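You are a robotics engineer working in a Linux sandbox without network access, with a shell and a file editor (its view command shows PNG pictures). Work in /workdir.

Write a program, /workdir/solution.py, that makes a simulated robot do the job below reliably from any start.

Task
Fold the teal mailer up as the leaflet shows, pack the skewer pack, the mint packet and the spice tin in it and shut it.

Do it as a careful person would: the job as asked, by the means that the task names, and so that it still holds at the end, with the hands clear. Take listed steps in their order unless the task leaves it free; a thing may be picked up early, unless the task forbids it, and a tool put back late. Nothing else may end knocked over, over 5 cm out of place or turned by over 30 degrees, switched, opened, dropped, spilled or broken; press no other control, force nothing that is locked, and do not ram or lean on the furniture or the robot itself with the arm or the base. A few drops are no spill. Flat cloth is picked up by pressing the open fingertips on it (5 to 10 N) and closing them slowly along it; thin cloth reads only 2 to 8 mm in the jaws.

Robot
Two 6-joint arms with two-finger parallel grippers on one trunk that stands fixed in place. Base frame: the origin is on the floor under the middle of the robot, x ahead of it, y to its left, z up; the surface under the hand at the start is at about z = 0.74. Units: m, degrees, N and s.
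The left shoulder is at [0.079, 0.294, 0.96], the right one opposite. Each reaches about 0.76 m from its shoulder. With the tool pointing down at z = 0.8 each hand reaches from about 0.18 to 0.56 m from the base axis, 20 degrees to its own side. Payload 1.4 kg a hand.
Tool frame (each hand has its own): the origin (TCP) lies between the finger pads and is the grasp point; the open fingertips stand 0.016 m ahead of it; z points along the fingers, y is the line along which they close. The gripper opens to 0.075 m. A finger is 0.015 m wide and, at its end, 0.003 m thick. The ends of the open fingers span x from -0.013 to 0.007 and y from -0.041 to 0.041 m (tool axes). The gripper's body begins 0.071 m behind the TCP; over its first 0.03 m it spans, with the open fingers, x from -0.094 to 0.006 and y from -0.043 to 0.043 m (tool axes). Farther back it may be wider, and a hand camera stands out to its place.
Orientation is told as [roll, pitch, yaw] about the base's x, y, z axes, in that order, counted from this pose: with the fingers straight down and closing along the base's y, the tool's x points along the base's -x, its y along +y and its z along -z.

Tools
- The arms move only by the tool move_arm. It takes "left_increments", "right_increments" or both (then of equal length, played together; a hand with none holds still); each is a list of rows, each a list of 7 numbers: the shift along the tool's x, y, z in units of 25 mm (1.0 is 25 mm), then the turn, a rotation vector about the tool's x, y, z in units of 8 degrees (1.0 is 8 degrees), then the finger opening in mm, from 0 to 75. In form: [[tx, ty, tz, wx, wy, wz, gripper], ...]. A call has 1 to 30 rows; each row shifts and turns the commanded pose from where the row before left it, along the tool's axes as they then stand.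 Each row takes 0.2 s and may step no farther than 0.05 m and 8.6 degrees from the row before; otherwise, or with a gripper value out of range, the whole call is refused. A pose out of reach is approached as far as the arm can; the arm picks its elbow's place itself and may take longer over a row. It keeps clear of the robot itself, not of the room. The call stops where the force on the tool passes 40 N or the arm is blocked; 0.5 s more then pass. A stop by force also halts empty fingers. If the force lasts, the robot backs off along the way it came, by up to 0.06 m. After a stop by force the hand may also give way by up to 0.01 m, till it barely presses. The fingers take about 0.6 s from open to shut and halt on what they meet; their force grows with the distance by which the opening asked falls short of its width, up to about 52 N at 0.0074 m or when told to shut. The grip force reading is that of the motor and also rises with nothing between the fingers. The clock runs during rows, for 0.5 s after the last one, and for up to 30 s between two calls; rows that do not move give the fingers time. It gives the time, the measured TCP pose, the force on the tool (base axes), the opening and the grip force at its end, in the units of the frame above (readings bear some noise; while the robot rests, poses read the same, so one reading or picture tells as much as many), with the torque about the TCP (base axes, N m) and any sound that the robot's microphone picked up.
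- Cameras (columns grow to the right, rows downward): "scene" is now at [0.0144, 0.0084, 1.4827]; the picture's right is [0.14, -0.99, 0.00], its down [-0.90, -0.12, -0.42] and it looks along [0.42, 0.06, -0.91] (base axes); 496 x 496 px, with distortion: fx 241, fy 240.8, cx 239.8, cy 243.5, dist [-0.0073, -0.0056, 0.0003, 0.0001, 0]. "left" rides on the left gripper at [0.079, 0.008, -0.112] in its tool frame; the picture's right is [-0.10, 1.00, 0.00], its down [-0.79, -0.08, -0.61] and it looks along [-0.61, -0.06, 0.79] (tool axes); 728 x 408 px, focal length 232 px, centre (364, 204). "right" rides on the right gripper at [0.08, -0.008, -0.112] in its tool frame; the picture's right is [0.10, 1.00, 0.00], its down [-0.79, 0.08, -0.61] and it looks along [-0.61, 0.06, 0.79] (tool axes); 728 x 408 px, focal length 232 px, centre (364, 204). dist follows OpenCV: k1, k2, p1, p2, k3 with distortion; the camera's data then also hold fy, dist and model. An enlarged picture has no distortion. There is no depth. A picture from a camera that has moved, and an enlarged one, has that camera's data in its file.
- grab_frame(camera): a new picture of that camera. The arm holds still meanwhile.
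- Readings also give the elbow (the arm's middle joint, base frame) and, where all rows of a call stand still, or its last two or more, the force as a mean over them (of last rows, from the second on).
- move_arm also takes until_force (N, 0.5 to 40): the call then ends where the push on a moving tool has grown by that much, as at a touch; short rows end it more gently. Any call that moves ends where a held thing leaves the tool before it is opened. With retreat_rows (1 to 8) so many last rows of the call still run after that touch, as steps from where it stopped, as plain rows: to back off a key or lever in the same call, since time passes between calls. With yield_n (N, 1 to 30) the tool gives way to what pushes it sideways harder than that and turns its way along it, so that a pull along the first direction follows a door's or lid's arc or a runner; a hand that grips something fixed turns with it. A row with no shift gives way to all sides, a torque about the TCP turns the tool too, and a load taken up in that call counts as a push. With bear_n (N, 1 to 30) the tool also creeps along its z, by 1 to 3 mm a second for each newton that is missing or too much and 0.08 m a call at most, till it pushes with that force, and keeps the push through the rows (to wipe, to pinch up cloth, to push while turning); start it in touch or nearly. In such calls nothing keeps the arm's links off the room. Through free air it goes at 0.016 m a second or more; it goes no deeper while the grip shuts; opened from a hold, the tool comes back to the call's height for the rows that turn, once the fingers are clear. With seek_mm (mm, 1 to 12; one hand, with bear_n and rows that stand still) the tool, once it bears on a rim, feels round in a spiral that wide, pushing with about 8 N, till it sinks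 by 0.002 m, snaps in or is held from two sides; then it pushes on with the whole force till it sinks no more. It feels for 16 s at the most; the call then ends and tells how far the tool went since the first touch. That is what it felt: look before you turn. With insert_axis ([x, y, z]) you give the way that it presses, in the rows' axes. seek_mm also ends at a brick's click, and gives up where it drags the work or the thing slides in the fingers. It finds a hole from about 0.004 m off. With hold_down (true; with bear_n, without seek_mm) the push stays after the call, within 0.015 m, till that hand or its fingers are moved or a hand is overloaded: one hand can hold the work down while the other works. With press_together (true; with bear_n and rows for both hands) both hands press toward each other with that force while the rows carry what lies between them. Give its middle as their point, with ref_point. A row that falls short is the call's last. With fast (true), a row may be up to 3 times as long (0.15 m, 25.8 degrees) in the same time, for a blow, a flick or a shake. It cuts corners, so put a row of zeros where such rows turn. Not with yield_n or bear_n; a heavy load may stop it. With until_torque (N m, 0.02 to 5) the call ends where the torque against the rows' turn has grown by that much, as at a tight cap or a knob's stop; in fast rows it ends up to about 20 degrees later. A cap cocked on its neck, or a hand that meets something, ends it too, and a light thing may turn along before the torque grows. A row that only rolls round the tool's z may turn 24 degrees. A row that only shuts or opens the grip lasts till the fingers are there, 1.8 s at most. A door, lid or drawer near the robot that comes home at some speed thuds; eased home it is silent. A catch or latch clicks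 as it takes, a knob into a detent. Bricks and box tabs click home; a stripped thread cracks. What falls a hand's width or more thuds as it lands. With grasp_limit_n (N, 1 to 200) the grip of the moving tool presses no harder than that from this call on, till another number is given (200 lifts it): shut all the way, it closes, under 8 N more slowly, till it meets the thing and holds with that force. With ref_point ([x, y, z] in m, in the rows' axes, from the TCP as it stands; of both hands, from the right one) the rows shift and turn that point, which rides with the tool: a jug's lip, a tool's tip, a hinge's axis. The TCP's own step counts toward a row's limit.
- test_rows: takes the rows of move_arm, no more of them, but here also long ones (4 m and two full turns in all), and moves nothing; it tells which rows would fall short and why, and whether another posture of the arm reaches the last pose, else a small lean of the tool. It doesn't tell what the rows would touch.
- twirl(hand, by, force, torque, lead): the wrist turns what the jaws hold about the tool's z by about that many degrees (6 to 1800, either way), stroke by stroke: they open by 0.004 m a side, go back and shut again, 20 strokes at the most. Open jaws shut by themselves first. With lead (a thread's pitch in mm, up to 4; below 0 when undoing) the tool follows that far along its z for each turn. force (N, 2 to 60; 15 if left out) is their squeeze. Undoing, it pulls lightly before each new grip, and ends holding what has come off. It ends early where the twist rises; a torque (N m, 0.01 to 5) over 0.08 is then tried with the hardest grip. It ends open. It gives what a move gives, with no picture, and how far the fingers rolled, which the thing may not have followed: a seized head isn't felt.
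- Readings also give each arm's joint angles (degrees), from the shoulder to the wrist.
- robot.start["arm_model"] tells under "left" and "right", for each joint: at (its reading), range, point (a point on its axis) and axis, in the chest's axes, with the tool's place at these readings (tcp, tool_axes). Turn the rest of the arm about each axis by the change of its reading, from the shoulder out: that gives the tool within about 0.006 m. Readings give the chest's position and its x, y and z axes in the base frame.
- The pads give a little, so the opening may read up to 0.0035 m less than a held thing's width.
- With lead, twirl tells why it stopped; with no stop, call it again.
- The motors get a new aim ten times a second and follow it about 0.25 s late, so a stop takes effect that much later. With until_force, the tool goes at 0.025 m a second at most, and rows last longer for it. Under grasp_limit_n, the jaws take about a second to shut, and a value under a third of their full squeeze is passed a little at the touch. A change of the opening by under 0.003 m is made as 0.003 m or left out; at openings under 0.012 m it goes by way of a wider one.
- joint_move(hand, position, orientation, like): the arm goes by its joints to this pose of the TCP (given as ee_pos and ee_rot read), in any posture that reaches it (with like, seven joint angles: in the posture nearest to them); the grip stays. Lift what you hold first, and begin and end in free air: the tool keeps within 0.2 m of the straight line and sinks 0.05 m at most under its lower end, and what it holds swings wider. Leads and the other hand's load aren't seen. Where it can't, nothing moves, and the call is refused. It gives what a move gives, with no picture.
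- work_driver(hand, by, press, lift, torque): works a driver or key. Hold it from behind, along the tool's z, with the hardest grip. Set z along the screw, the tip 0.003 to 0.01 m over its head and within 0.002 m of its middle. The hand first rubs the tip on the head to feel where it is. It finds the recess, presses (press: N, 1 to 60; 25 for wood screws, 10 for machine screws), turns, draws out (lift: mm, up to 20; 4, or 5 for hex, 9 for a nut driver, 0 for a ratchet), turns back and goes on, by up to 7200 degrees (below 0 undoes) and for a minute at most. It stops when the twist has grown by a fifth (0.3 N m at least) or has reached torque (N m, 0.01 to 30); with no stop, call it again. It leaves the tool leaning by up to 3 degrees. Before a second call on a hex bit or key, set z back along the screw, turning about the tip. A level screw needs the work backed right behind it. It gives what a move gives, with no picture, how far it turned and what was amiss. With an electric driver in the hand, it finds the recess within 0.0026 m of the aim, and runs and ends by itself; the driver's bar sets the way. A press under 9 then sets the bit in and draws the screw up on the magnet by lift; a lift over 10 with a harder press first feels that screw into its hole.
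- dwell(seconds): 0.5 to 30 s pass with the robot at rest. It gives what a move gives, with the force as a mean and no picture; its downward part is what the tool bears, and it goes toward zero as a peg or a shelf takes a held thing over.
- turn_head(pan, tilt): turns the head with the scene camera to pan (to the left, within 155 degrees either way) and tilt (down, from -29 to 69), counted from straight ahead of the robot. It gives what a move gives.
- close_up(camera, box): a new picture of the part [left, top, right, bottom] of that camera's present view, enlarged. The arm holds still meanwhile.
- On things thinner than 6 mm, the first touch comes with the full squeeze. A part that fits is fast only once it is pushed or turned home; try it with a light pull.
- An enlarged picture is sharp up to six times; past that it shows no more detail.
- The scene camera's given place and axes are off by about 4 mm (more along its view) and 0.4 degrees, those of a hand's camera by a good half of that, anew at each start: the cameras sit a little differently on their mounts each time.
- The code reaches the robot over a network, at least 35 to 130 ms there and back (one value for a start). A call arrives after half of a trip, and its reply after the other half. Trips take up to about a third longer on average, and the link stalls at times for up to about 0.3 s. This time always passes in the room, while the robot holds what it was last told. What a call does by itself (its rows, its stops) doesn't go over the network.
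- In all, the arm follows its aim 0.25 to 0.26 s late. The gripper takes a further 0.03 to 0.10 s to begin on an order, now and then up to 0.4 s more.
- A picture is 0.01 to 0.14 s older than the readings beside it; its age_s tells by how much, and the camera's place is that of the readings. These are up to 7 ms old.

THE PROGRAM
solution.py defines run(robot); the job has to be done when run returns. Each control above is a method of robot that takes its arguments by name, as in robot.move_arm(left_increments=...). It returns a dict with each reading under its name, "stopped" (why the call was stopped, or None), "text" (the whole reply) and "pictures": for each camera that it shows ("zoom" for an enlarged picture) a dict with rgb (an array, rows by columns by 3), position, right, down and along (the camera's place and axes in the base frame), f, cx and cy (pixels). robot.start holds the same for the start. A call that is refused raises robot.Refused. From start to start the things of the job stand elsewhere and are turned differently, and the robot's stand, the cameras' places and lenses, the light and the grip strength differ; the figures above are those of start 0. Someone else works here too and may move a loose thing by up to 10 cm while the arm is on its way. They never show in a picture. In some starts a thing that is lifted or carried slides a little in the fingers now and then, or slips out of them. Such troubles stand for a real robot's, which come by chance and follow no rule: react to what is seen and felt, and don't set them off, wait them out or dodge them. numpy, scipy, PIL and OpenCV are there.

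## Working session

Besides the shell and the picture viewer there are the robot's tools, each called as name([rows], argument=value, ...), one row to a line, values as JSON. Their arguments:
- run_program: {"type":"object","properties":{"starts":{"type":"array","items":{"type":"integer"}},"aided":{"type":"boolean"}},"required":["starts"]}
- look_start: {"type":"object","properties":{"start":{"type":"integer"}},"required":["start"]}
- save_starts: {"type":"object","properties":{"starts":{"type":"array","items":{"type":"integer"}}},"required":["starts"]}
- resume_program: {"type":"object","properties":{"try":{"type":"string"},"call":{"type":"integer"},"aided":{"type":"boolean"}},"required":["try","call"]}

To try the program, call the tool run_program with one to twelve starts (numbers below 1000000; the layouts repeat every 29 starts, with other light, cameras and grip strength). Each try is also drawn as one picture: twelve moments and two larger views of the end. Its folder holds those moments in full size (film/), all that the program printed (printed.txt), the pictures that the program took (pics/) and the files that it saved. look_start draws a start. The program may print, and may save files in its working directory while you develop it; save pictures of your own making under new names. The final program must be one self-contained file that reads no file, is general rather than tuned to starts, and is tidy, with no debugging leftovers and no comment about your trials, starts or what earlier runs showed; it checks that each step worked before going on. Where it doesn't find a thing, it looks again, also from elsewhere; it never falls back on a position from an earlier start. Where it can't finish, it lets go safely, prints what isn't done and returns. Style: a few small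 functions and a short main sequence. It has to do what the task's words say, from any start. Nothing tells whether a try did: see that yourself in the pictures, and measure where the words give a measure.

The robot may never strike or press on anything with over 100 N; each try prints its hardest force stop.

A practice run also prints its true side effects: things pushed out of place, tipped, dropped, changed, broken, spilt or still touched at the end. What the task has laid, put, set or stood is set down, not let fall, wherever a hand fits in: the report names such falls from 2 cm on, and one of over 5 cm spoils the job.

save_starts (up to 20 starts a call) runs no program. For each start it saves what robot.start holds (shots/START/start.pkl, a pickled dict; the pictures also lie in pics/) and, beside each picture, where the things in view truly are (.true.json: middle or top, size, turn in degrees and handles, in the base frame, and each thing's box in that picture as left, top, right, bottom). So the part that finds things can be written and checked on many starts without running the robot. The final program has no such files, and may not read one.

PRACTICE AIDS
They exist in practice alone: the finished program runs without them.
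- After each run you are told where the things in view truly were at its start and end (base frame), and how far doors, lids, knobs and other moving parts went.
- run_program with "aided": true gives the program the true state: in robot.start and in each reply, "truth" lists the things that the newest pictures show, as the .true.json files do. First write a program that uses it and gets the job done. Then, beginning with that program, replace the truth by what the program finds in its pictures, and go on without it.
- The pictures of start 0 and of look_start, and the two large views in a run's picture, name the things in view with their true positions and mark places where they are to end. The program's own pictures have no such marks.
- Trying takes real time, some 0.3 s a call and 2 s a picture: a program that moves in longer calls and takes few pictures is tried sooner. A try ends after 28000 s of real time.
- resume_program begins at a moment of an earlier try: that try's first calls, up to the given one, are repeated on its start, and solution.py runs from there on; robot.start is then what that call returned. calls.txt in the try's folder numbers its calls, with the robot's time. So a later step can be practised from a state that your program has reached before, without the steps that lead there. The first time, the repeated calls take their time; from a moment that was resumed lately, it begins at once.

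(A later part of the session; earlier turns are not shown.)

```bash
cd /workdir && cat src/3_mailer.py src/4_vision.py src/5_job.py
```

```text
# ---------------------------------------------------------------- the mailer

CARD = 3.0


class Panel:
    """A stiff part of the blank: its corners (u, v) when flat, and the crease on which it hangs from its parent."""

    def __init__(self, parent, crease, corners):
        self.parent, self.corners = parent, np.array(corners, float)
        self.pivot = np.array([*crease, CARD / 2])
        self.axis = np.cross([*np.sign(self.corners.mean(0) - crease) * (self.pivot[:2] != 0), 0], UP)
        self.rim, self.outward = outline(self.corners)
        normals = np.unique(self.outward.round(6), axis=0)
        self.sides = np.c_[normals, -(self.corners @ normals.T).max(0)]

    def covers(self, points):
        return (points[:, :2] @ self.sides[:, :2].T + self.sides[:, 2]).max(1) <= 0


def outline(corners, spacing=3.0):
    """Points along a convex polygon, and their outward normals."""
    points, normals = [], []
    for a, b in zip(corners, np.roll(corners, -1, 0)):
        length = np.linalg.norm(b - a)
        count = int(length / spacing) + 1
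        normal = np.array([b[1] - a[1], a[0] - b[0]]) / length
        points += list(a + np.outer(np.arange(count) + 0.5, b - a) / count)
        normals += [normal * np.sign(normal @ (a - corners.mean(0)))] * count
    return np.array(points), np.array(normals)


def lay_out_blank():
    def mirrored(half):
        return half + [(u, -v) for u, v in half[::-1]]

    panels = {
        'base': Panel('table', (61.5, 0), mirrored([(-61.5, 103), (61.5, 103)])),
        'front': Panel('base', (-61.5, 0), mirrored([(-131.5, 100), (-61.5, 100)])),
        'back': Panel('base', (61.5, 0), mirrored([(61.5, 100), (131.5, 100)])),
        'lid': Panel('back', (131.5, 0), mirrored([(131.5, 91.5), (252, 91.5)])),
        'tuck': Panel('lid', (252, 0), mirrored([(252, 87.5), (300, 87.5), (310, 83), (316, 76), (318, 67)]))}
    wing = [(135, 91.5), (138, 103), (142, 112), (149, 122), (160, 135), (175, 146.5), (187, 153.5), (224, 153.5), (247, 91.5)]
    for side in (1, -1):
        for name, parent, corners in (
                ('front ear', 'front', [(-64, 100), (-129.5, 100), (-128, 132), (-113, 157), (-64, 157)]),
                ('back ear', 'back', [(64, 100), (129.5, 100), (128, 132), (113, 157), (64, 157)]),
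                ('wing', 'lid', wing),
                ('outer', 'base', [(-63, 103), (-63, 174), (63, 174), (63, 103)]),
                ('top', ('outer', side), [(-59, 174), (-59, 181), (59, 181), (59, 174)]),
                ('inner', ('top', side), [(-58.5, 181), (-56, 249), (56, 249), (58.5, 181)])):
            panels[name, side] = Panel(parent, (0, side * corners[0][1]), [(u, side * v) for u, v in corners])
    for panel in panels.values():
        panel.creased = np.any([other.covers(panel.rim + panel.outward) for other in panels.values()], 0)
    base = panels['base']
    for mirror in product((1, -1), repeat=2):
        rim, outward = outline(np.array([(20, 93.5), (46, 93.5), (46, 99.5), (20, 99.5)]) * mirror)  # a slot
        base.rim, base.outward = np.r_[base.rim, rim], np.r_[base.outward, -outward]
        base.creased = np.r_[base.creased, np.zeros(len(rim), bool)]
    return panels


PANELS = lay_out_blank()


def both(name, value):
    return {(name, 1): value, (name, -1): value}


class Mailer:
    """Where the mailer stands (x, y, heading of u) and how far each panel is folded."""

    def __init__(self, place, angles=None):
        self.place, self.angles = np.array(place, float), angles or dict.fromkeys(PANELS, 0.0)
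        self.frames = {'table': frame([*place[:2], TABLE], turning(np.radians(place[2]) * UP))}

    def bent(self, angles):
        return Mailer(self.place, {**self.angles, **angles})

    def moved(self, place):
        return Mailer(place, self.angles)

    def frame(self, name):
        if name not in self.frames:
            panel = PANELS[name]
            self.frames[name] = self.frame(panel.parent) @ hinged(panel.pivot, np.radians(self.angles[name]) * panel.axis)
        return self.frames[name]

    def point(self, point, name='table'):
        """A point of the flat blank, as the named panel carries it."""
        return carry(self.frame(name), point)

    def way(self, direction, name='table'):
        return self.frame(name)[:3, :3] @ np.array(direction, float)

    def local(self, point):
        return seen_from(self.frames['table'], point)

    def tool(self, point, along, camera, tip=TIP, name='table'):
        return self.frame(name) @ tool(np.array(point, float), along, camera, tip)

    def hand(self, point, lean, tip=TIP):
        return self.tool(point, *leaning(*lean), tip)

    def pinching(self, name, point, heading, side=-1):
        """The pose with the fingertips on both faces of a panel; `heading` is the fingers' way in the flat blank."""
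        return self.tool((*point, CARD / 2), level(heading), level(heading + 90 * side), name=name)

    def behind(self, name, point, lean, gap):
        """The pose with the shut fingertips `gap` off a point of a panel's outer face."""
        axes = self.hand(NONE, lean)[:3, :3]
        thickness = np.abs(self.way(UP, name) @ axes) @ [6, 3, 0]
        return tool(self.point((*point, -gap - thickness), name), axes[:, 2], axes[:, 0])

    def astride(self, side, point, tilt, lean, tip=TIP):
        """The pose with the jaws across a side wall; the fingers `tilt` toward the base and `lean` toward the lid."""
        inward, ahead = np.array([0, -side * sin(tilt), -cos(tilt)]), level(0)
        return self.tool(point, cos(lean) * inward + sin(lean) * ahead, sin(lean) * inward - cos(lean) * ahead, tip)

    def corners(self, name):
        flat = PANELS[name].corners
        return self.point(np.c_[flat, np.full(len(flat), CARD / 2)], name)

    def first_hit(self, eye, points):
        """How far along the way from the eye to each point the first panel lies (1 at the point)."""
        first = np.full(len(points), np.inf)
        for name, panel in PANELS.items():
            start, ends = seen_from(self.frame(name), eye), seen_from(self.frame(name), points)
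            share = (start[2] - CARD / 2) / (start[2] - ends[:, 2] + 1e-9)
            hit = panel.covers(start + share[:, None] * (ends - start)) & (share > 0)
            first[hit] = np.minimum(first, share)[hit]
        return first

    def rims(self, eye, inset=0.0, along=0.0):
        """Points along the panels' rims, on the faces that look toward the eye."""
        points = []
        for name, panel in PANELS.items():
            face = CARD * (seen_from(self.frame(name), eye)[2] > CARD / 2)
            rim = panel.rim + panel.outward @ [[-inset, along], [-along, -inset]]
            points.append(self.point(np.c_[rim, np.full(len(rim), face)], name))
        return np.vstack(points)

    def rims_in_sight(self, eye):
        """Which rim points show: cut edges that nothing hides, and creases against the table."""
        creased = np.concatenate([panel.creased for panel in PANELS.values()])
        shown = self.first_hit(eye, self.rims(eye, 1.0)) > 0.996
        shown[creased & shown] = np.isinf(self.first_hit(eye, self.rims(eye, -4.0)[creased & shown]))
        return shown


# ---------------------------------------------------------------- pictures

CELL = 4.0
CHART = np.stack(np.meshgrid(np.arange(100, 900, CELL), np.arange(-760, 760, CELL), TABLE, indexing='ij'), -1)[:, :, 0]


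def cells(points):
    """(column, row) of points on the chart of the table."""
    return ((np.asarray(points)[..., :2] - CHART[0, 0, :2]) / CELL)[..., ::-1]


def stencil(polygons):
    chart = np.zeros(CHART.shape[:2], np.uint8)
    for polygon in polygons:
        cv2.fillPoly(chart, [np.int32(8 * cells(polygon))], 1, shift=3)
    return chart


def sample(image, pixels):
    pixels = np.float32(pixels).reshape(-1, np.shape(pixels)[-2], 2)
    return cv2.remap(np.float32(image), pixels[..., 0], pixels[..., 1], cv2.INTER_LINEAR).squeeze()


class View:
    """A picture, its camera, and the edges in it where teal meets wood or the brown cut edge of the card."""

    def __init__(self, picture):
        axes = np.array([picture['right'], picture['down'], picture['along']]).T
        self.camera = frame(1000 * np.array(picture['position']), turning(turn_of(axes)))
        self.focal, self.centre = picture['f'], np.array([picture['cx'], picture['cy']]) - 0.5
        self.size = picture['rgb'].shape[1::-1]
        red, green, blue = np.moveaxis(np.log(cv2.GaussianBlur(np.float32(picture['rgb']), (0, 0), 0.7) + 8), -1, 0)
        self.redness, self.yellowness, self.tealness = red - green, green - blue, blue - red
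        self.teal = (self.tealness > 0.22) & (self.redness < -0.15)
        self.wood = (self.yellowness > 0.22) & (self.redness > 0.08)
        self.edges, self.normals = np.hsplit(np.vstack([self.find_edges(np.float32(picture['rgb']) @ [1, 0, -1]), self.find_cuts()]), 2)

    def find_edges(self, warmth):
        """Points where teal meets something warm, with their outward normals."""
        face = np.uint8(self.teal)
        rows, columns = np.nonzero(face > cv2.erode(face, cv2.getStructuringElement(cv2.MORPH_CROSS, (3, 3))))
        rows, columns = np.r_[0, 0, rows], np.r_[0, 0, columns]
        slope = np.stack(np.gradient(cv2.GaussianBlur(self.tealness, (0, 0), 1.2))[::-1], -1)[rows, columns]
        edges, normals = np.c_[columns, rows], -slope / (np.linalg.norm(slope, axis=1, keepdims=True) + 1e-6)
        warm = np.min([sample(self.tealness, edges + out * normals) for out in (1.8, 3.3)], 0) < -0.3
        warm &= sample(self.tealness, edges + 5 * normals) < 0.1
        outs = np.arange(-1.25, 4, 0.5)
        rise = np.diff([sample(warmth, edges + out * normals) for out in outs], axis=0).clip(0.01) ** 2
        edges = edges + normals * ((outs[1:] - 0.25) @ rise / rise.sum(0))[:, None]
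        return np.c_[edges, normals][warm]

    def find_cuts(self):
        """Both flanks of the thin brown lines that the card's cut edges draw on teal."""
        dy, dx = np.gradient(cv2.GaussianBlur(self.tealness, (0, 0), 1.5))
        (dyy, dxy), dxx = np.gradient(dy), np.gradient(dx, axis=1)
        across = np.arctan2(*(cv2.GaussianBlur(part, (0, 0), 2) for part in (2 * dxy, dxx - dyy))) / 2
        bend = (dxx + dyy) / 2 + np.hypot((dxx - dyy) / 2, dxy)
        off = -(dx * np.cos(across) + dy * np.sin(across)) / np.maximum(bend, 0.025)
        found = (bend > 0.025) & (np.abs(off) < 0.5)
        found[0, :2] = True
        normals = np.c_[np.cos(across[found]), np.sin(across[found])]
        middles = np.argwhere(found)[:, ::-1] + off[found, None] * normals
        flanks = np.min([sample(self.tealness, middles + out * normals) for out in (-4.5, 4.5)], 0)
        cut = flanks > np.maximum(0.2, sample(self.tealness, middles) + 0.2)
        return np.vstack([np.c_[middles - way * self.focal / 560, way][cut] for way in (normals, -normals)])

    def pixels(self, points):
        seen = seen_from(self.camera, points)
        return self.centre + self.focal * seen[..., :2] / np.maximum(seen[..., 2:], 1)

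    def ground(self, points, height=0.0):
        """Where the sight lines through points meet the level `height` over the table."""
        eye = self.camera[:3, 3]
        return eye + (points - eye) * (TABLE + height - eye[2]) / (points[..., 2:] - eye[2])

    def spots(self, pixels, height=0.0):
        return self.ground(carry(self.camera, np.c_[pixels - self.centre, np.full(len(pixels), self.focal)]), height)

    def chart(self, image):
        return sample(image, self.pixels(CHART))


def match(view, box, gate):
    """Pair the picture's edge points with rim points of the mailer that lie within `gate` pixels and run alike.

    Gives the rim points' numbers, the edge points, the rims' normals and each pair's weight."""
    eye = view.camera[:3, 3]
    shown = np.flatnonzero(box.rims_in_sight(eye))
    rim, inside = view.pixels(box.rims(eye)[shown]), view.pixels(box.rims(eye, 1.0)[shown])
    normals = (view.pixels(box.rims(eye, 0, 1.0)[shown]) - rim)[:, ::-1] * [1, -1]
    normals *= np.sign((normals * (rim - inside)).sum(1, keepdims=True)) / (np.linalg.norm(normals, axis=1, keepdims=True) + 1e-9)
    reach = gate + 3
    far, nearest = cKDTree(np.c_[rim, reach * normals]).query(np.c_[view.edges, reach * view.normals], distance_upper_bound=reach)
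    nearest, edges = nearest[np.isfinite(far)], view.edges[np.isfinite(far)]
    miss = ((rim[nearest] - edges) * normals[nearest]).sum(1)
    return shown[nearest], edges, normals[nearest], 1 / (1 + (2.5 * miss / gate) ** 2)


def explained(view, box, gate=3):
    return match(view, box, gate)[3].sum()


def align(view, state, guess, spread, gates):
    """Fit numbers to the picture's edges. state(numbers) places the view's camera and gives the mailer.

    Gives the numbers and their covariance."""
    numbers, spread = np.array(guess, float), np.array(spread, float)
    for gate in gates:
        rims, edges, normals, weight = match(view, state(numbers), gate)

        def misses(trial):
            points = state(trial).rims(view.camera[:3, 3])[rims]
            return ((view.pixels(points) - edges) * normals).sum(1)

        now, weight = misses(numbers), weight / gate ** 2
        slopes = np.array([misses(numbers + change) - now for change in np.diag(spread / 1000)]) * 1000
        covariance = np.linalg.inv(slopes * weight @ slopes.T + np.eye(len(spread)))
        numbers -= spread * (covariance @ (slopes * weight @ now + (numbers - guess) / spread))
    state(numbers)
    return numbers, covariance * np.outer(spread, spread)


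def rough_place(view, box, turns):
    """The place at which the mailer's outline covers most teal and least wood."""
    score, found = np.pad(view.chart(1.0 * view.teal - view.wood), 80), []
    for turn in turns:
        trial = box.moved(box.place + [0, 0, turn])
        shape = np.float32(stencil([view.ground(trial.corners(name)) for name in PANELS]))
        _, best, _, (column, row) = cv2.minMaxLoc(cv2.matchTemplate(score, shape, cv2.TM_CCORR))
        found.append((best, *(trial.place + [CELL * (row - 80), CELL * (column - 80), 0])))
    return box.moved(max(found)[1:])


def fit_mailer(view, box, loose):
    """Fit the mailer's place, and the angles of the `loose` panels, each within about the degrees given."""
    def state(numbers):
        return box.moved(numbers[:3]).bent(dict(zip(loose, numbers[3:])))

    numbers, spread = np.r_[box.place, [box.angles[name] for name in loose]], np.r_[20, 20, 8, list(loose.values())]
    numbers = align(view, state, numbers, np.r_[spread[:3], np.minimum(spread[3:], 1)], (12, 8, 5))[0]
    for i in np.flatnonzero(spread[3:] > 3) + 3:
        changes = np.arange(0, 2 * spread[i], 2.5)
        trials = [(explained(view, state(numbers + change * np.eye(len(numbers))[i]), 5) - 4 * (change / spread[i]) ** 2, change)
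                  for change in np.r_[changes, -changes[1:]]]
        numbers[i] += max(trials)[1]
    return state(align(view, state, numbers, np.minimum(spread, 4), (5, 3, 2, 2))[0])


def find_mailer(view, box, loose, turns=range(-30, 31, 6)):
    """The mailer as the view shows it, be it where it was or elsewhere."""
    found, other = fit_mailer(view, box, loose), rough_place(view, box, turns)
    if (np.abs(other.place - found.place) > [12, 12, 6]).any():
        other = fit_mailer(view, other, loose)
        found = other if explained(view, other) > 1.1 * explained(view, found) else found
    return found.moved([*found.place[:2], wrapped(found.place[2])])


def sight_camera(view, box, guess, spread=(20, 20, 20, 0.1, 0.1, 0.1), gates=(60, 45, 30, 20, 12, 8, 5, 3, 2, 2)):
    """The pose from which a camera truly sees the mailer, and its covariance (in the camera's axes)."""
    def state(six):
        view.camera = guess @ nudge(six)
        return box

    covariance = align(view, state, np.zeros(6), spread, gates)[1]
    return view.camera, covariance


def calibrate(arm, box, shots):
    """Find an arm's errors, and its camera's place on the hand, from (joints, view) shots of the flat blank."""
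    mount = np.linalg.inv(arm.forward(shots[0][0])[0]) @ shots[0][1].camera
    spread, unsteady = np.repeat([0.06, 0.06, 15, 2.5, 0.005], 3), np.diag(np.repeat([1.2, 0.004], 3) ** 2)

    def cameras(numbers):
        return [arm.truly(joints, numbers[:9]) @ mount @ nudge(numbers[9:]) for joints, _ in shots]

    def misses(numbers):
        return np.concatenate([np.linalg.solve(np.linalg.cholesky(covariance + unsteady), np.concatenate(step_between(seen, camera)))
                               for (seen, covariance), camera in zip(sights, cameras(numbers))] + [numbers / spread])

    numbers = np.r_[arm.errors, np.zeros(6)]
    for _ in range(2):
        sights = [sight_camera(view, box, camera) for (_, view), camera in zip(shots, cameras(numbers))]
        fit = least_squares(misses, numbers, x_scale=spread, loss='cauchy', f_scale=2.5, max_nfev=25)
        numbers = fit.x
    expect(np.median(np.abs(fit.fun)) < 1.2, f'the {arm.name} camera gives no steady sight of the blank')
    arm.errors, arm.mount = numbers[:9], mount @ nudge(numbers[9:])


def table_top(view, box):
    """The free part of the table, on the chart, and the x of its near edge."""
    coloured = np.uint8(view.chart((view.yellowness > 0.22) | (view.redness > 0.3) | view.teal) > 0.5)
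    solid = cv2.morphologyEx(cv2.morphologyEx(coloured, cv2.MORPH_CLOSE, np.ones((3, 3))), cv2.MORPH_OPEN, np.ones((15, 15)))
    patches = cv2.connectedComponents(solid)[1]
    top = binary_fill_holes(patches == np.median(patches[stencil([box.corners('back')]) > 0]))
    edge = np.median(CHART[top.argmax(0)[top.any(0)], 0, 0]) + 8
    return top & (CHART[..., 0] > edge), edge


GOODS = {'skewer pack': (158, 36, 16), 'mint packet': (95, 52, 16), 'spice tin': (85, 55, 17)}  # in the order of packing
HIDDEN = 215  # nearer than this, the robot's own body may hide part of a thing


def colour_of(view, name):
    return {'skewer pack': (view.yellowness > 0.6) & (view.redness > 0.1) & (view.redness < 0.43),
            'mint packet': (view.yellowness > 0.24) & (view.redness < 0.03),
            'spice tin': view.redness > 0.43}[name]


def outline_of(name, place, margin=0):
    half = np.array(GOODS[name][:2]) / 2 + margin
    return carry(frame([*place[:2], 0], turning(np.radians(place[2]) * UP)), [(*half * way, 0) for way in ((1, 1), (-1, 1), (-1, -1), (1, -1))])


def find_good(view, name, height=0):
    """Places (x, y, heading) of patches that have the colour and size of one of the goods, lying `height` over the table."""
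    length, width, thickness = GOODS[name]
    mask = cv2.morphologyEx(np.uint8(colour_of(view, name)), cv2.MORPH_OPEN, np.ones((3, 3)))
    mask = cv2.morphologyEx(mask, cv2.MORPH_CLOSE, np.ones((7, 7)))
    for contour in sorted(cv2.findContours(mask, cv2.RETR_EXTERNAL, cv2.CHAIN_APPROX_NONE)[0], key=cv2.contourArea, reverse=True):
        spots = view.spots(contour[:, 0], height + thickness / 2)[:, :2]
        centre, sides, heading = cv2.minAreaRect(np.float32(spots))
        least = (25, 20) if spots[:, 0].min() < HIDDEN else (length - 11, width - 11)
        if least[0] < max(sides) < length + 19 and least[1] < min(sides) < width + 19:
            yield np.array([*centre, heading + 90 * (sides[1] > sides[0])])


# ---------------------------------------------------------------- looking

LOOKS = [((300, 170, 200), (-20, 5, 0)), ((420, 150, 140), (-60, 25, 30)), ((410, 150, 140), (-90, 15, 0)),
         ((450, 220, 140), (0, 35, 0)), ((500, 150, 140), (-45, 45, -60)), ((420, 190, 140), (-65, 50, -90)),
         ((340, 150, 140), (-85, 50, -60)), ((430, 240, 110), (-90, 8, -90)), ((320, 190, 160), (-20, 15, -70)),
         ((330, 200, 140), (-40, 10, 75)), ((540, 200, 150), (-30, 40, 0)), ((480, 130, 110), (-80, 44, -20))]


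class Job(Rig):
    """The rig, and what it has last seen of the table, the mailer and the goods."""

    def __init__(self, robot):
        super().__init__(robot)
        self.box, self.goods, self.scene, self.eye, self.table, self.edge = None, {}, None, None, None, None

    def picture(self, camera):
        return View(self.call('grab_frame', camera=camera)['pictures'][camera])

    def zoom(self, points, margin):
        """A close-up of the scene round some points, with a margin in pixels."""
        pixels = self.scene.pixels(np.reshape(points, (-1, 3)))
        window = np.clip([pixels.min(0) - margin, pixels.max(0) + margin], 0, self.scene.size).astype(int)
        view = View(self.call('close_up', camera='scene', box=window.ravel().tolist())['pictures']['zoom'])
        view.camera = view.camera @ self.eye
        return view

    def overview(self):
        return self.zoom([(x, y, TABLE) for x in (200, 800) for y in (-620, 620)], 0)

    def close_view(self):
        return self.zoom(np.vstack([self.box.corners(name) for name in PANELS]), 15)

    def look(self, loose=(), guesses=({},)):
        """Find the mailer anew. Panels may be `loose` by so many degrees about their angles in the best of the guesses."""
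        loose = {**{name: 2 for name, angle in self.box.angles.items() if angle}, **dict(loose)}
        for attempt in range(4):
            view, before = self.overview() if attempt == 2 else self.close_view(), self.box
            turns = range(-30, 31, 6) if attempt < 2 else range(0, 360, 6)
            self.box = max((find_mailer(view, before.bent(guess), loose, turns) for guess in guesses), key=partial(explained, view))
            if np.linalg.norm(self.box.place[:2] - before.place[:2]) < 30 and explained(view, self.box) > 0.35 * len(view.edges) + 60:
                return self.box
        raise Trouble('the mailer is not to be made out')

    def expect_bent(self, spread, *guesses):
        self.box = self.box.bent(guesses[0])
        return self.look(dict.fromkeys(guesses[0], spread), guesses)

    def stand_back(self):
        """Swing both arms out of the scene camera's sight."""
        self.play({arm: arm.swing(np.radians([-68, 5, 100, 75, 90, 0])) for arm in self.arms})

    def stand_by(self):
        """Both hands to their waiting places beside the mailer."""
        self.play({arm: arm.route(self.box.hand((-40, 215 * arm.side, 140), sided(arm.side, -60, 42, -75)), width=0) for arm in self.arms})

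    def find(self, name):
        """Where one of the goods lies on the table: seen close, else in the whole scene, else by a hand's camera."""
        def views():
            if name in self.goods:
                yield self.zoom([*self.goods[name][:2], TABLE], 50)
            yield self.overview()
            self.stand_back()
            yield self.overview()
            for arm in self.arms:
                arm.go(tool(np.array([330, 380 * arm.side, 960]), *leaning(0, 0, 0)))
                yield self.from_hand(arm)
                self.stand_back()

        table = cv2.dilate(np.uint8(self.table), np.ones((21, 21)))
        for view in views():
            for place in find_good(view, name):
                if (table & stencil([outline_of(name, place)])).any():
                    self.goods[name] = place
                    return place
        raise Trouble(f'the {name} is not to be found')

    def from_hand(self, arm):
        self.wait(0.5)
        view = self.picture(arm.name)
        view.camera = arm.pose @ arm.mount
        return view


def survey(job):
    """Find the flat blank and the table, and with the blank's known size the scene camera's true distance."""
    job.call('turn_head', pan=0, tilt=61)
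    job.stand_back()
    job.scene, job.eye = job.picture('scene'), np.eye(4)
    job.box = find_mailer(job.overview(), Mailer([450, 0, 0]), {}, range(0, 360, 6))
    job.look()
    view = job.close_view()
    given = view.camera

    def state(numbers):
        view.camera = given @ nudge([0, 0, numbers[3], 0, 0, 0])
        return job.box.moved(numbers[:3])

    numbers = align(view, state, [*job.box.place, 0], [5, 5, 1, 6], (3, 2, 2))[0]
    job.box, job.eye = state(numbers), np.linalg.inv(given) @ view.camera
    job.table, job.edge = table_top(job.overview(), job.box)


def calibrate_arms(job):
    """Look at the blank with both hands' cameras from many poses, to learn where the hands truly are."""
    box, shots = job.look(), {arm: [] for arm in job.arms}
    for (x, y, height), lean in LOOKS:
        job.play({arm: arm.route(tool(np.array([x, arm.side * y, TABLE + height]), *leaning(*sided(arm.side, *lean))), width=75)
                  for arm in job.arms})
        job.wait(1)
        for arm in job.arms:
            shots[arm].append((arm.joints, job.picture(arm.name)))
    job.stand_back()
    expect(np.abs(job.look().place - box.place).max() < 2, 'the blank has been moved')
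    for arm in job.arms:
        calibrate(arm, box, shots[arm])
```

```bash
cd /workdir && cat src/6_prepare.py src/7_fold.py
```

```text
# ---------------------------------------------------------------- making room

HOME = np.array([432.0, 0.0, 0.0])  # where both hands work best on the mailer
HANDS_ROOM = [(-130, -330, 0), (-130, 330, 0), (80, 330, 0), (80, -330, 0)]


def footprint(*boxes, margin=0):
    shape = stencil([box.corners(name) for box in boxes for name in PANELS])
    return cv2.dilate(shape, np.ones((1 + 2 * int(margin / CELL),) * 2))


def clash(a, b):
    return np.count_nonzero(a & b)


def outward(arm, points):
    """How far from the arm's shoulder points lie, and in which direction."""
    way = np.asarray(points)[..., :2] - arm.pivots[0, :2]
    return np.linalg.norm(way, axis=-1), bearing(way.T).T


def slide(job, tracks, force=7):
    """Press fingertips on a flat thing and slide it along with them; `tracks` gives each arm's points."""
    poses, routes = {}, {}
    for arm, track in tracks.items():
        far, heading = outward(arm, track)
        tilt = np.interp(far.max(), [440, 550, 700], [5, 22, 52])
        poses[arm] = [tool(point, *leaning(heading.mean(), tilt, 80 * arm.side * (tilt > 25 or len(tracks) == 1))) for point in track]
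        arm.width = 0
    job.play({arm: arm.swing(arm.solve(shifted(poses[arm][0], 110 * UP), NEUTRAL)) for arm in tracks})
    for arm, track in tracks.items():
        arm.press(poses[arm][0], force)
        joints, routes[arm] = arm.aim, []
        for pose, ahead in zip(poses[arm], np.gradient(track, axis=0)):
            joints = arm.solve(pose, joints)
            routes[arm].append((joints, 0, force * (0.55 * ahead / (np.linalg.norm(ahead) + 0.5) - UP)))
    job.play(routes)
    for arm in tracks:
        arm.lift()
    job.stand_back()


def parking_spot(job, name, arm, taken):
    """The nearest spot for one of the goods that is free and within the arm's easy reach."""
    place = job.goods[name]
    others = stencil([outline_of(other, where, 22) for other, where in job.goods.items() if other != name])
    unfit, in_the_way = taken | others | ~job.table, others | footprint(job.box)

    def cost(spot):
        there = [*spot, place[2]]
        way = cv2.convexHull(np.float32([*outline_of(name, place), *outline_of(name, there)])[:, :2].copy())[:, 0]
        awkward = max(0, outward(arm, spot)[0] - 440, 265 - spot[0], 325 - np.hypot(spot[0], max(0, abs(spot[1]) - 280)))
        return (10 * clash(stencil([outline_of(name, there, 10)]), unfit) + 2 * clash(stencil([way]), in_the_way)
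                + 10 * awkward + np.linalg.norm(spot - place[:2]))

    spots = [np.array([x, arm.side * y]) for x in range(280, 500, 15) for y in range(160, 620, 15)]
    best = min(spots, key=cost)
    return best if cost(best) < cost(place[:2]) - 120 else None


def park(job, name, taken):
    """Slide one of the goods off the taken part of the table and into reach; gives the arm on its side."""
    for _ in range(4):
        place = job.find(name)
        arm = job.left if place[1] > job.box.place[1] else job.right
        spot = parking_spot(job, name, arm, taken)
        if spot is None:
            return arm
        ends = [(*point, TABLE + GOODS[name][2] - 1) for point in (place[:2], spot)]
        slide(job, {arm: np.linspace(*ends, int(np.linalg.norm(spot - place[:2]) / 14) + 2)})
    raise Trouble(f'the {name} does not go out of the way')


def obstacles(job):
    return (~job.table & (CHART[..., 0] > job.edge + 60)) | (CHART[..., 0] < 110)


def hindrance(job, place, margin):
    """How badly the blank lies there for folding: near obstacles, or with its front edge just at the table's."""
    box = Mailer(place)
    inside = box.point((-131.5, PRY_AT, 0))[0] - job.edge
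    return 10 * clash(footprint(box, margin=margin), obstacles(job)) + 300 * (-6 - margin < inside < 14 + margin)


def flat_place(job):
    """Where the flat blank is to lie, with its lid away from the robot."""
    def cost(place):
        x, y, heading = place
        return hindrance(job, place, 12) + 3 * abs(x - 425 + y / 4) + y + 8 * abs(heading - y / 16)

    return np.array(min(product(range(385, 441, 5), range(0, 131, 10), range(0, 11, 2)), key=cost))


def way_to(job, place):
    """The blank at short steps from where it lies to `place`, on a bow that passes the obstacles."""
    start, end = job.box.point((62, 0, 0)), job.box.moved(place).point((62, 0, 0))
    turn, blocked = wrapped(place[2] - job.box.place[2]), obstacles(job)

    def way(bow):
        shares = np.linspace(0, 1, int(max(np.linalg.norm(end - start) / 10, abs(turn) / 3)) + 2)
        centres = start + np.outer(shares, end - start) + np.outer(sin(180 * shares), bow)
        return [job.box.moved([*(centre - 62 * level(heading))[:2], heading])
                for centre, heading in zip(centres, job.box.place[2] + shares * turn)]

    return way(min(product((0, -35, -70), (0, 40, 80, 120), [0]),
                   key=lambda bow: 5 * clash(footprint(*way(bow), margin=8), blocked) + np.linalg.norm(bow)))


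def free_card(box):
    """Points well inside the panels that lie flat, and well away from those that stand."""
    lying = [box.corners(name) for name in PANELS if box.corners(name)[:, 2].max() < TABLE + 14]
    standing = [box.corners(name) for name in PANELS if box.corners(name)[:, 2].max() >= TABLE + 14]
    free = cv2.erode(stencil(lying), np.ones((9, 9))) > cv2.dilate(stencil(standing), np.ones((33, 33)))
    points = np.array([*product(range(-115, 310, 20), range(-230, 231, 20), [CARD - 1])])
    return points[sample(free, cells(box.point(points))) > 0.5]


def longest_stroke(job, way):
    """Tracks of two fingertips, far apart, that slide the mailer as far as they can along a way."""
    contacts = free_card(way[0])
    tracks = np.array([box.point(contacts) for box in way])
    room = CELL * sample(cv2.distanceTransform(np.uint8(~obstacles(job)), cv2.DIST_L2, 3), cells(tracks))
    far, heading = np.swapaxes([outward(arm, tracks) for arm in job.arms], 0, 1)
    fit = (230 < far) & (far < 600) & (np.abs(heading) < 50) & (tracks[..., 0] > max(295, job.edge + 30)) & (room > 60)
    apart = np.linalg.norm(contacts[:, None] - contacts, axis=2)
    fit = fit[0, :, :, None] & fit[1, :, None] & (tracks[:, :, None, 1] - tracks[:, None, :, 1] > 190) & (apart > 280)
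    fit = np.logical_and.accumulate(fit)
    strain = (fit * np.maximum(far[0, :, :, None], far[1, :, None])).max(0)
    pair = np.unravel_index(np.argmax(fit.sum(0) + np.minimum(apart, 380) / 100 - np.maximum(strain - 440, 0) ** 2 / 1500), apart.shape)
    count = fit[:, pair[0], pair[1]].sum()
    expect(count > 1, 'the blank is out of reach')
    return {arm: tracks[:count, contact] for arm, contact in zip(job.arms, pair)}


def bring(job, place, good_enough):
    """Slide the goods aside and the mailer to a place."""
    for _ in range(12):
        way = way_to(job, place)
        taken = footprint(*way[1:], margin=12) | stencil([box.point(HANDS_ROOM) for box in (way[-1], Mailer(HOME))])
        for name in list(job.goods):
            job.find(name)
        for name in list(job.goods):
            park(job, name, taken)
        if good_enough(job.look().place):
            return
        way = way_to(job, place)
        tracks = longest_stroke(job, way)
        slide(job, tracks)
        job.box = way[int(0.8 * len(tracks[job.left]))]
        job.look()
    raise Trouble('the mailer does not go to its place')


def make_room(job):
    place = flat_place(job)
    for name in GOODS:
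        job.find(name)
    bring(job, place, lambda now: (np.abs(now - place) < [10, 15, 3]).all() and hindrance(job, now, 4) <= hindrance(job, place, 12))


def centre(job):
    job.stand_back()
    bring(job, HOME, lambda now: (np.abs(now - HOME) < [13, 20, 4]).all())


# ---------------------------------------------------------------- folding
# The card springs back by about a third, so each crease is bent well past its angle and held for a while.

PRY_AT = -70


def hold(job, arm, point, lean, back=70, over=35):
    """Pin the card to the table with the shut fingertips."""
    box = job.box
    pose = box.hand((*point, 5), lean)
    arm.go(shifted(drawn_back(pose, back), over * UP), width=0)
    arm.press(pose, 16)
    expect(np.linalg.norm(job.look().place - box.place) < 20, 'the mailer has moved')
    return job.box


def over_wall(job, arm):
    arm.go(job.box.hand((-10, 110 * arm.side, 135), sided(arm.side, -60, 30, 33)), width=0)


def unhold(job, arm):
    arm.ease()
    arm.go(shifted(drawn_back(arm.goal, 70), 35 * UP))
    over_wall(job, arm)


def raise_front_edge(job):
    """Pry the front half up by its edge while the back wall is held down; it stays a little raised."""
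    (left, right), box, pad = job.arms, job.box, finger(15)

    def outside(u, height):
        return box.hand((u, PRY_AT, height), (0, 8, -90), pad)

    def edge(angle, tilt, deep, inward, up):
        pose = box.hand((61.5 - 193 * cos(angle), PRY_AT, floor + 193 * sin(angle)), (0, tilt, -90), pad - deep * UP)
        return pose, 30, box.way([inward * cos(angle) + up * sin(angle), inward / 8, up * cos(angle) - inward * sin(angle)])

    right.go(outside(-146, 60), width=30)
    right.press(outside(-141, 2), 3)
    floor, down = max(box.local(carry(right.pose, pad))[2], -4), left.push
    right.go(edge(0, 8, 0, 0, 0)[0], push=box.way([2, 0, -2]), step=3)
    job.play({right: right.stay(edge(0, 8, 0, 9, -2)[2]), left: left.stay(down - box.way([2.5, 0, 0]))})
    right.follow([(0, 8, 0, 9, -1), (1.5, 8, 0, 9, 1.5), (4, 10, 0, 9, 2), (15, 22, 1, 9, 2), (30, 30, 4, 8, 2), (48, 30, 8, 6, 2)],
                 edge, [1, 2, 2, 9, 1.2], burst=10)
    job.wait(6)
    left.play(left.stay(down))
    right.follow([(48, 30, 8, 3, 0), (14, 20, 8, 0, 0)], edge, [4, 4, 2, 9, 1.2])
    right.go(shifted(right.goal, box.way([-20, 0, 0])), shifted(right.goal, box.way([-20, -20, 30])), step=25)
    expect(job.expect_bent(5, {'base': 10, 'back': 10}).angles['base'] > 6, 'the front edge has not risen')


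def fold_front_wall(job):
    left, right = job.arms
    job.stand_by()
    hold(job, left, (108, 0), (-80, 44, -40))
    if job.box.point((-131.5, 0, 0), 'front')[2] < TABLE + 22:
        raise_front_edge(job)
    box = job.box

    def grip(angle, down):
        return box.bent({'base': 0, 'back': 0, 'front': angle}).pinching('front', (-107, -50), 47), 0, -down * UP

    pinch, (u, _, height) = grip(62, 0)[0], box.local(box.point((-131.5, 0, 0), 'front'))
    low = np.clip(height - 26, 9, 45)

    def under(ahead, height):
        return tool(box.point((u + ahead, -50, height)), pinch[:3, 2], pinch[:3, 0], finger(-37.5 * np.sign(pinch[2, 1])))

    right.go(under(-12, low + 60), width=75)
    right.reach(under(-6, low + 11), step=15)
    right.go(under(0, low), under(16, low), step=4)
    route = right.route(pinch, step=5, turn=6)
    right.play([(joints, width, push) for (joints, _, push), width in zip(route, np.linspace(75, 0, len(route) + 1)[1:])])
    right.pinch('front wall', -3 * UP)
    left.ease()
    left.go(shifted(left.goal, box.way([0, 30, 60])), shifted(left.goal, box.way([-30, 200, 120])))
    right.follow([(62, 3), (100, 6), (155, 6)], grip, 5, burst=6)
    job.wait(9)
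    right.follow([(155, 6), (100, 4)], grip, 6)
    right.let_go()
    expect(job.expect_bent(25, {'front': 80, 'base': 12}).angles['front'] > 72, 'the front wall does not stand')


def fold_back_wall(job):
    """Swing the lid over by its left wing, the back wall with it."""
    (left, right), wing = job.arms, ('wing', 1)
    left.go(job.box.hand((180, 200, 130), (-62, 60, -80)), width=40)
    right.lift(60)
    job.box = job.box.bent({'base': 0})
    box = hold(job, right, (8, -18), (63, 22, -30), 0, 145)
    start = box.angles['back']

    def grip(back, lid, bend, heading, ahead=0, up=0):
        return box.bent({'back': back, 'lid': lid, wing: bend}).pinching(wing, (192, 120), heading), 0, box.way([ahead, 0, up])

    def under(ahead, v, up):
        axes = grip(start, 0, 30, -72)[0][:3, :3]
        point = box.point((61.5 + 130 * cos(start) + ahead, v, max(9, 130 * sin(start) - 16) + up))
        return tool(point, axes[:, 2], axes[:, 0], finger(-20 * np.sign(axes[2, 1])))

    left.reach(under(-10, 172, 20), step=20)
    left.go(under(-9, 165, 0), step=4)
    left.go(under(2, 122, 0), step=8)
    first, upright, over = (start + 2, 2, 30, -73, 0, 2), (86, 0, 16, -102, -2, -9), (158, -14, 0, -100, 0, -10)
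    left.go(grip(*first)[0], width=14, step=5)
    left.pinch('wing')
    rising = [(35, 3, 27, -82, -1, 2), (60, 3, 26, -92, -1.5, 2), (80, 0, 18, -102, -2, 0)]
    left.follow([first, *(key for key in rising if key[0] > start + 10), upright], grip, [4, 4, 4, 4, 2, 3], burst=15)
    right.lift()
    right.go(box.hand((-20, -230, 150), (63, 35, -30)), box.hand((90, -220, 110), (80, 55, -30)))
    left.follow([upright, (110, 0, 12, -104, -4, -10), (135, -8, 4, -104, -3, -10), over], grip, 4, burst=4, gain=0.4)
    left.insist(6, gain=0.4, rows=4)
    left.follow([over, (120, -8, 8, -102, -1, -5), (98, -5, 16, -100, 0, -3)], grip, 6)
    left.let_go()
    job.box = job.box.bent({'back': 84, wing: 12, **both('back ear', -10)})
    box = job.look({'back': 12, 'lid': 4, wing: 8, **both('back ear', 5)})
    expect(box.angles['back'] > 72, 'the back wall does not stand')


def push_flap(job, arm, name, v, keys):
    """Fold an ear or a wing in by pushing on its outer face. Keys: its angle, the fingertip's u, the lean, the force."""
    box = job.box

    def aim(angle, u, heading, tilt, roll, force, gap, out=0):
        pose = box.bent({name: angle}).behind(name, (u, arm.side * (v + out)), sided(arm.side, heading, tilt, roll), gap)
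        return pose, 0, force * box.bent({name: angle - 25}).way(UP, name)

    keys, upright = [(*keys[0][:5], 0, 24), *((*key, 0) for key in keys)], next(key for key in keys if key[0] == 90)
    arm.go(shifted(aim(*keys[0], 45)[0], 25 * UP), width=0)
    arm.reach(aim(*keys[0])[0])
    arm.follow(keys, aim, [8, 5, 6, 6, 6, 2, 8], burst=6)
    arm.insist()
    job.wait(6)
    arm.follow([keys[-1], (*keys[-2][:5], 0, 0), (*upright[:5], 0, 0), (75, *upright[1:5], 0, 20)], aim, [12, 8, 8, 8, 8, 2, 10])
    arm.go(shifted(arm.goal, box.way([0, 60 * arm.side, 20])), step=25)
    job.box = box.bent({name: 90})


# An ear is pushed low at first and upward, or its wall tips in and jams it on the base.
EARS = {'back ear': [(-10, 80, -72, 52, -90, 1), (45, 91, -65, 52, -100, 1), (90, 93, -58, 52, -108, 1),
                     (130, 93, -46, 47, -120, 1), (163, 93, -40, 48, -120, 0)],
        'front ear': [(0, -75, -84, 52, -80, 1), (50, -91, -70, 55, -90, 1), (90, -93, -70, 55, -98, 1),
                      (130, -93, -78, 57, -100, 1), (163, -93, -85, 62, -90, 0)]}


def fold_ears(job, side):
    arm, holder = job.hands(side)
    job.stand_by()
    over_wall(job, holder)
    job.box = hold(job, holder, (12, -13 * side), sided(side, 60, 27, -33)).bent({'front': 76, 'back': 74})
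    for ear, keys in EARS.items():
        if job.box.angles[ear, side] < 80:
            push_flap(job, arm, (ear, side), 145, keys)
    unhold(job, holder)
    job.stand_by()
    box = job.look({'front': 12, 'back': 12, **{(ear, side): 45 for ear in EARS}})
    expect(min(box.angles[ear, side] for ear in EARS) > 78, 'an ear has not stayed in')


def draw_walls_upright(job):
    """Press on each right ear and draw it inward, which pulls its wall along."""
    arm, box = job.right, job.box
    arm.go(box.hand((-30, -150, 110), (72, 57, 0)), width=0)
    for wall, end in (('front', -1), ('back', 1)):
        def aim(angle, force):
            point = box.local(box.bent({wall: angle}).point((128.5 * end, -125, CARD / 2), (wall + ' ear', -1)))
            return box.hand(point, (62 - 10 * end, 60, -10), [6, 0, -3]), 0, box.way([-0.3 * force * end, 0, -force])

        start = aim(box.angles[wall], 0)[0]
        arm.go(shifted(start, 25 * UP), step=25)
        arm.press(start, 4, 12)
        arm.follow([(box.angles[wall], 5), (90, 5)], aim, 3)
        arm.lift(30)
    arm.go(box.hand((0, -170, 130), (65, 57, 0)))


def square_up(job):
    draw_walls_upright(job)
    job.stand_by()
    box = job.expect_bent(12, {'front': 82, 'back': 82})
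    expect(min(box.angles['front'], box.angles['back']) > 77, 'the walls lean out')


def rolled(side, outer, over):
    """A side flap's angles, with the outer wall at `outer` and the inner wall `over` that."""
    top = min(0.82 * over, 90)
    return {('outer', side): outer, ('top', side): top, ('inner', side): over - top}


def raise_side_edge(job, arm):
    """Pry a side flap's end up by its edge; it stays a little raised."""
    box, side = job.box, arm.side
    inward, pad = box.way([0, -side, 0]), finger(20 * side)

    def edge(angle, force, up, out=0):
        point = (0, side * (176 + 73 * cos(angle) + out), floor + 73 * sin(angle))
        along, across = cos(0.85 * angle), sin(0.85 * angle)
        push = (force * along + up * across) * inward + (up * along - force * across) * UP
        return box.astride(side, point, 8 + angle / 8, angle ** 2 / 235, pad), 40, push

    floor = 2
    arm.go(shifted(edge(0, 0, 0, 13)[0], 88 * UP), width=40)
    arm.press(edge(0, 0, 0, 10)[0], 3)
    floor = box.local(carry(arm.pose, pad))[2]
    arm.go(edge(0, 0, 0)[0], push=2 * inward - 2 * UP, step=3)
    arm.play(arm.stay(6.5 * inward - 2 * UP))
    arm.follow([(0, 6.5, -1), (4, 6.5, 1), (30, 6.5, 1), (68, 6, 1)], edge, [3.5, 9, 9], burst=4)
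    job.wait(2)
    arm.follow([(68, 3, 0), (35, 0, 0)], edge, 8)
    arm.go(shifted(arm.goal, -40 * inward), step=25)
    job.box = box.bent(rolled(side, 1, 25))


# A side flap's two angles, the hand's tilt, the opening and the downward force. The force slides the fingers deep, and
# the outward tilt lets the inner wall rise as its tabs ride over the base.
ROLL_UP = [(0, 25, 50, 0, 0), (20, 38, 57, 10, 0), (45, 42, 60, 50, 0), (70, 45, 60, 75, 0), (90, 55, 58, 75, 0), (90, 90, 37, 63, 0)]
ROLL_BACK = [(45, 112, 60, 75, 0), (70, 112, 42, 70, 0), (90, 112, 22, 52, 0)]
ROLL_IN = [(90, 135, 7, 42, 3), (90, 148, -5, 38, 5), (90, 160, -13, 32, 0), (90, 170, -13, 24, 0), (90, 180, -13, 18, 0)]


def roll_side(job, arm):
    """Roll a side flap up and over the ears between the open fingers."""
    box, side = job.box, arm.side

    def aim(outer, over, tilt, width, down):
        point = box.local(box.bent(rolled(side, outer, over)).point((18, 223 * side, 0), ('inner', side)))
        return box.astride(side, point, tilt, 38, finger(-side * width / 2)), width, -down * UP

    keys = ROLL_BACK if box.angles['top', side] + box.angles['inner', side] > 85 else ROLL_UP
    keys = [key for key in keys if key[0] > box.angles['outer', side] - 15] + ROLL_IN
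    (start, width, _), out = aim(*keys[0]), box.way([0, 40 * side, 0])
    start = shifted(start, (8 if keys[0][0] else -4) * UP)
    arm.go(shifted(start, out + 25 * UP), width=width, step=25, turn=6)
    arm.reach(shifted(start, out))
    arm.go(start, step=10)
    arm.glide(keys, aim)


def press_home(job, arm, tilt, width, force):
    """Bear on a rolled side wall with the palm. Tilted outward, the fingers keep its tabs over the slots."""
    pose = job.box.astride(arm.side, (18, (90.5 - 0.36 * tilt) * arm.side, 16), tilt, 38, finger(-9 * arm.side))
    with suppress(Trouble):  # the sudden give can stop the arm
        arm.play(arm.route(pose, step=4, push=-6 * UP) + [(arm.solve(pose, arm.aim), width, -n * UP) for n in (10, force, force, force)])


def hold_base(job, holder):
    over_wall(job, holder)
    return hold(job, holder, (8, 44 * holder.side), sided(holder.side, -62, 30, 29))


def fold_side_wall(job, side):
    arm, holder = job.hands(side)
    if hold_base(job, holder).point((0, 249 * side, 0), ('inner', side))[2] < TABLE + 18:
        raise_side_edge(job, arm)
    roll_side(job, arm)
    job.box, job.clicks = job.box.bent({**rolled(side, 90, 180), ('front ear', side): 90, ('back ear', side): 90}), 0
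    press_home(job, arm, -11, 18, 14)
    if job.clicks < 2 and holder is job.right:  # leaning walls lift the ears, and these prop the side wall
        unhold(job, holder)
        draw_walls_upright(job)
        job.box = job.box.bent({'front': 88, 'back': 88})
    for how in ((-11, 18, 18), (-11, 14, 18), (-6, 18, 20)):
        if job.clicks < 2:
            press_home(job, arm, *how)
    press_home(job, arm, 2, 18, 14)
    arm.ease()
    if job.clicks < 2 and not holder.push.any():  # a loose flap would wedge between the fingers and lift the mailer
        hold_base(job, holder)
    arm.grip(36)
    arm.go(shifted(arm.goal, 75 * UP), job.box.hand((-40, 215 * side, 140), sided(side, -60, 42, -75)), step=25)
    if holder.push.any():
        unhold(job, holder)
    job.stand_by()
    box = job.look({'front': 4, 'back': 4, **dict.fromkeys(rolled(side, 0, 0), 8)},
                   [{}, {('outer', side): 50, ('top', side): 50, ('inner', side): 63}])
    expect(box.angles['outer', side] > 83, 'a side wall has not locked')
```

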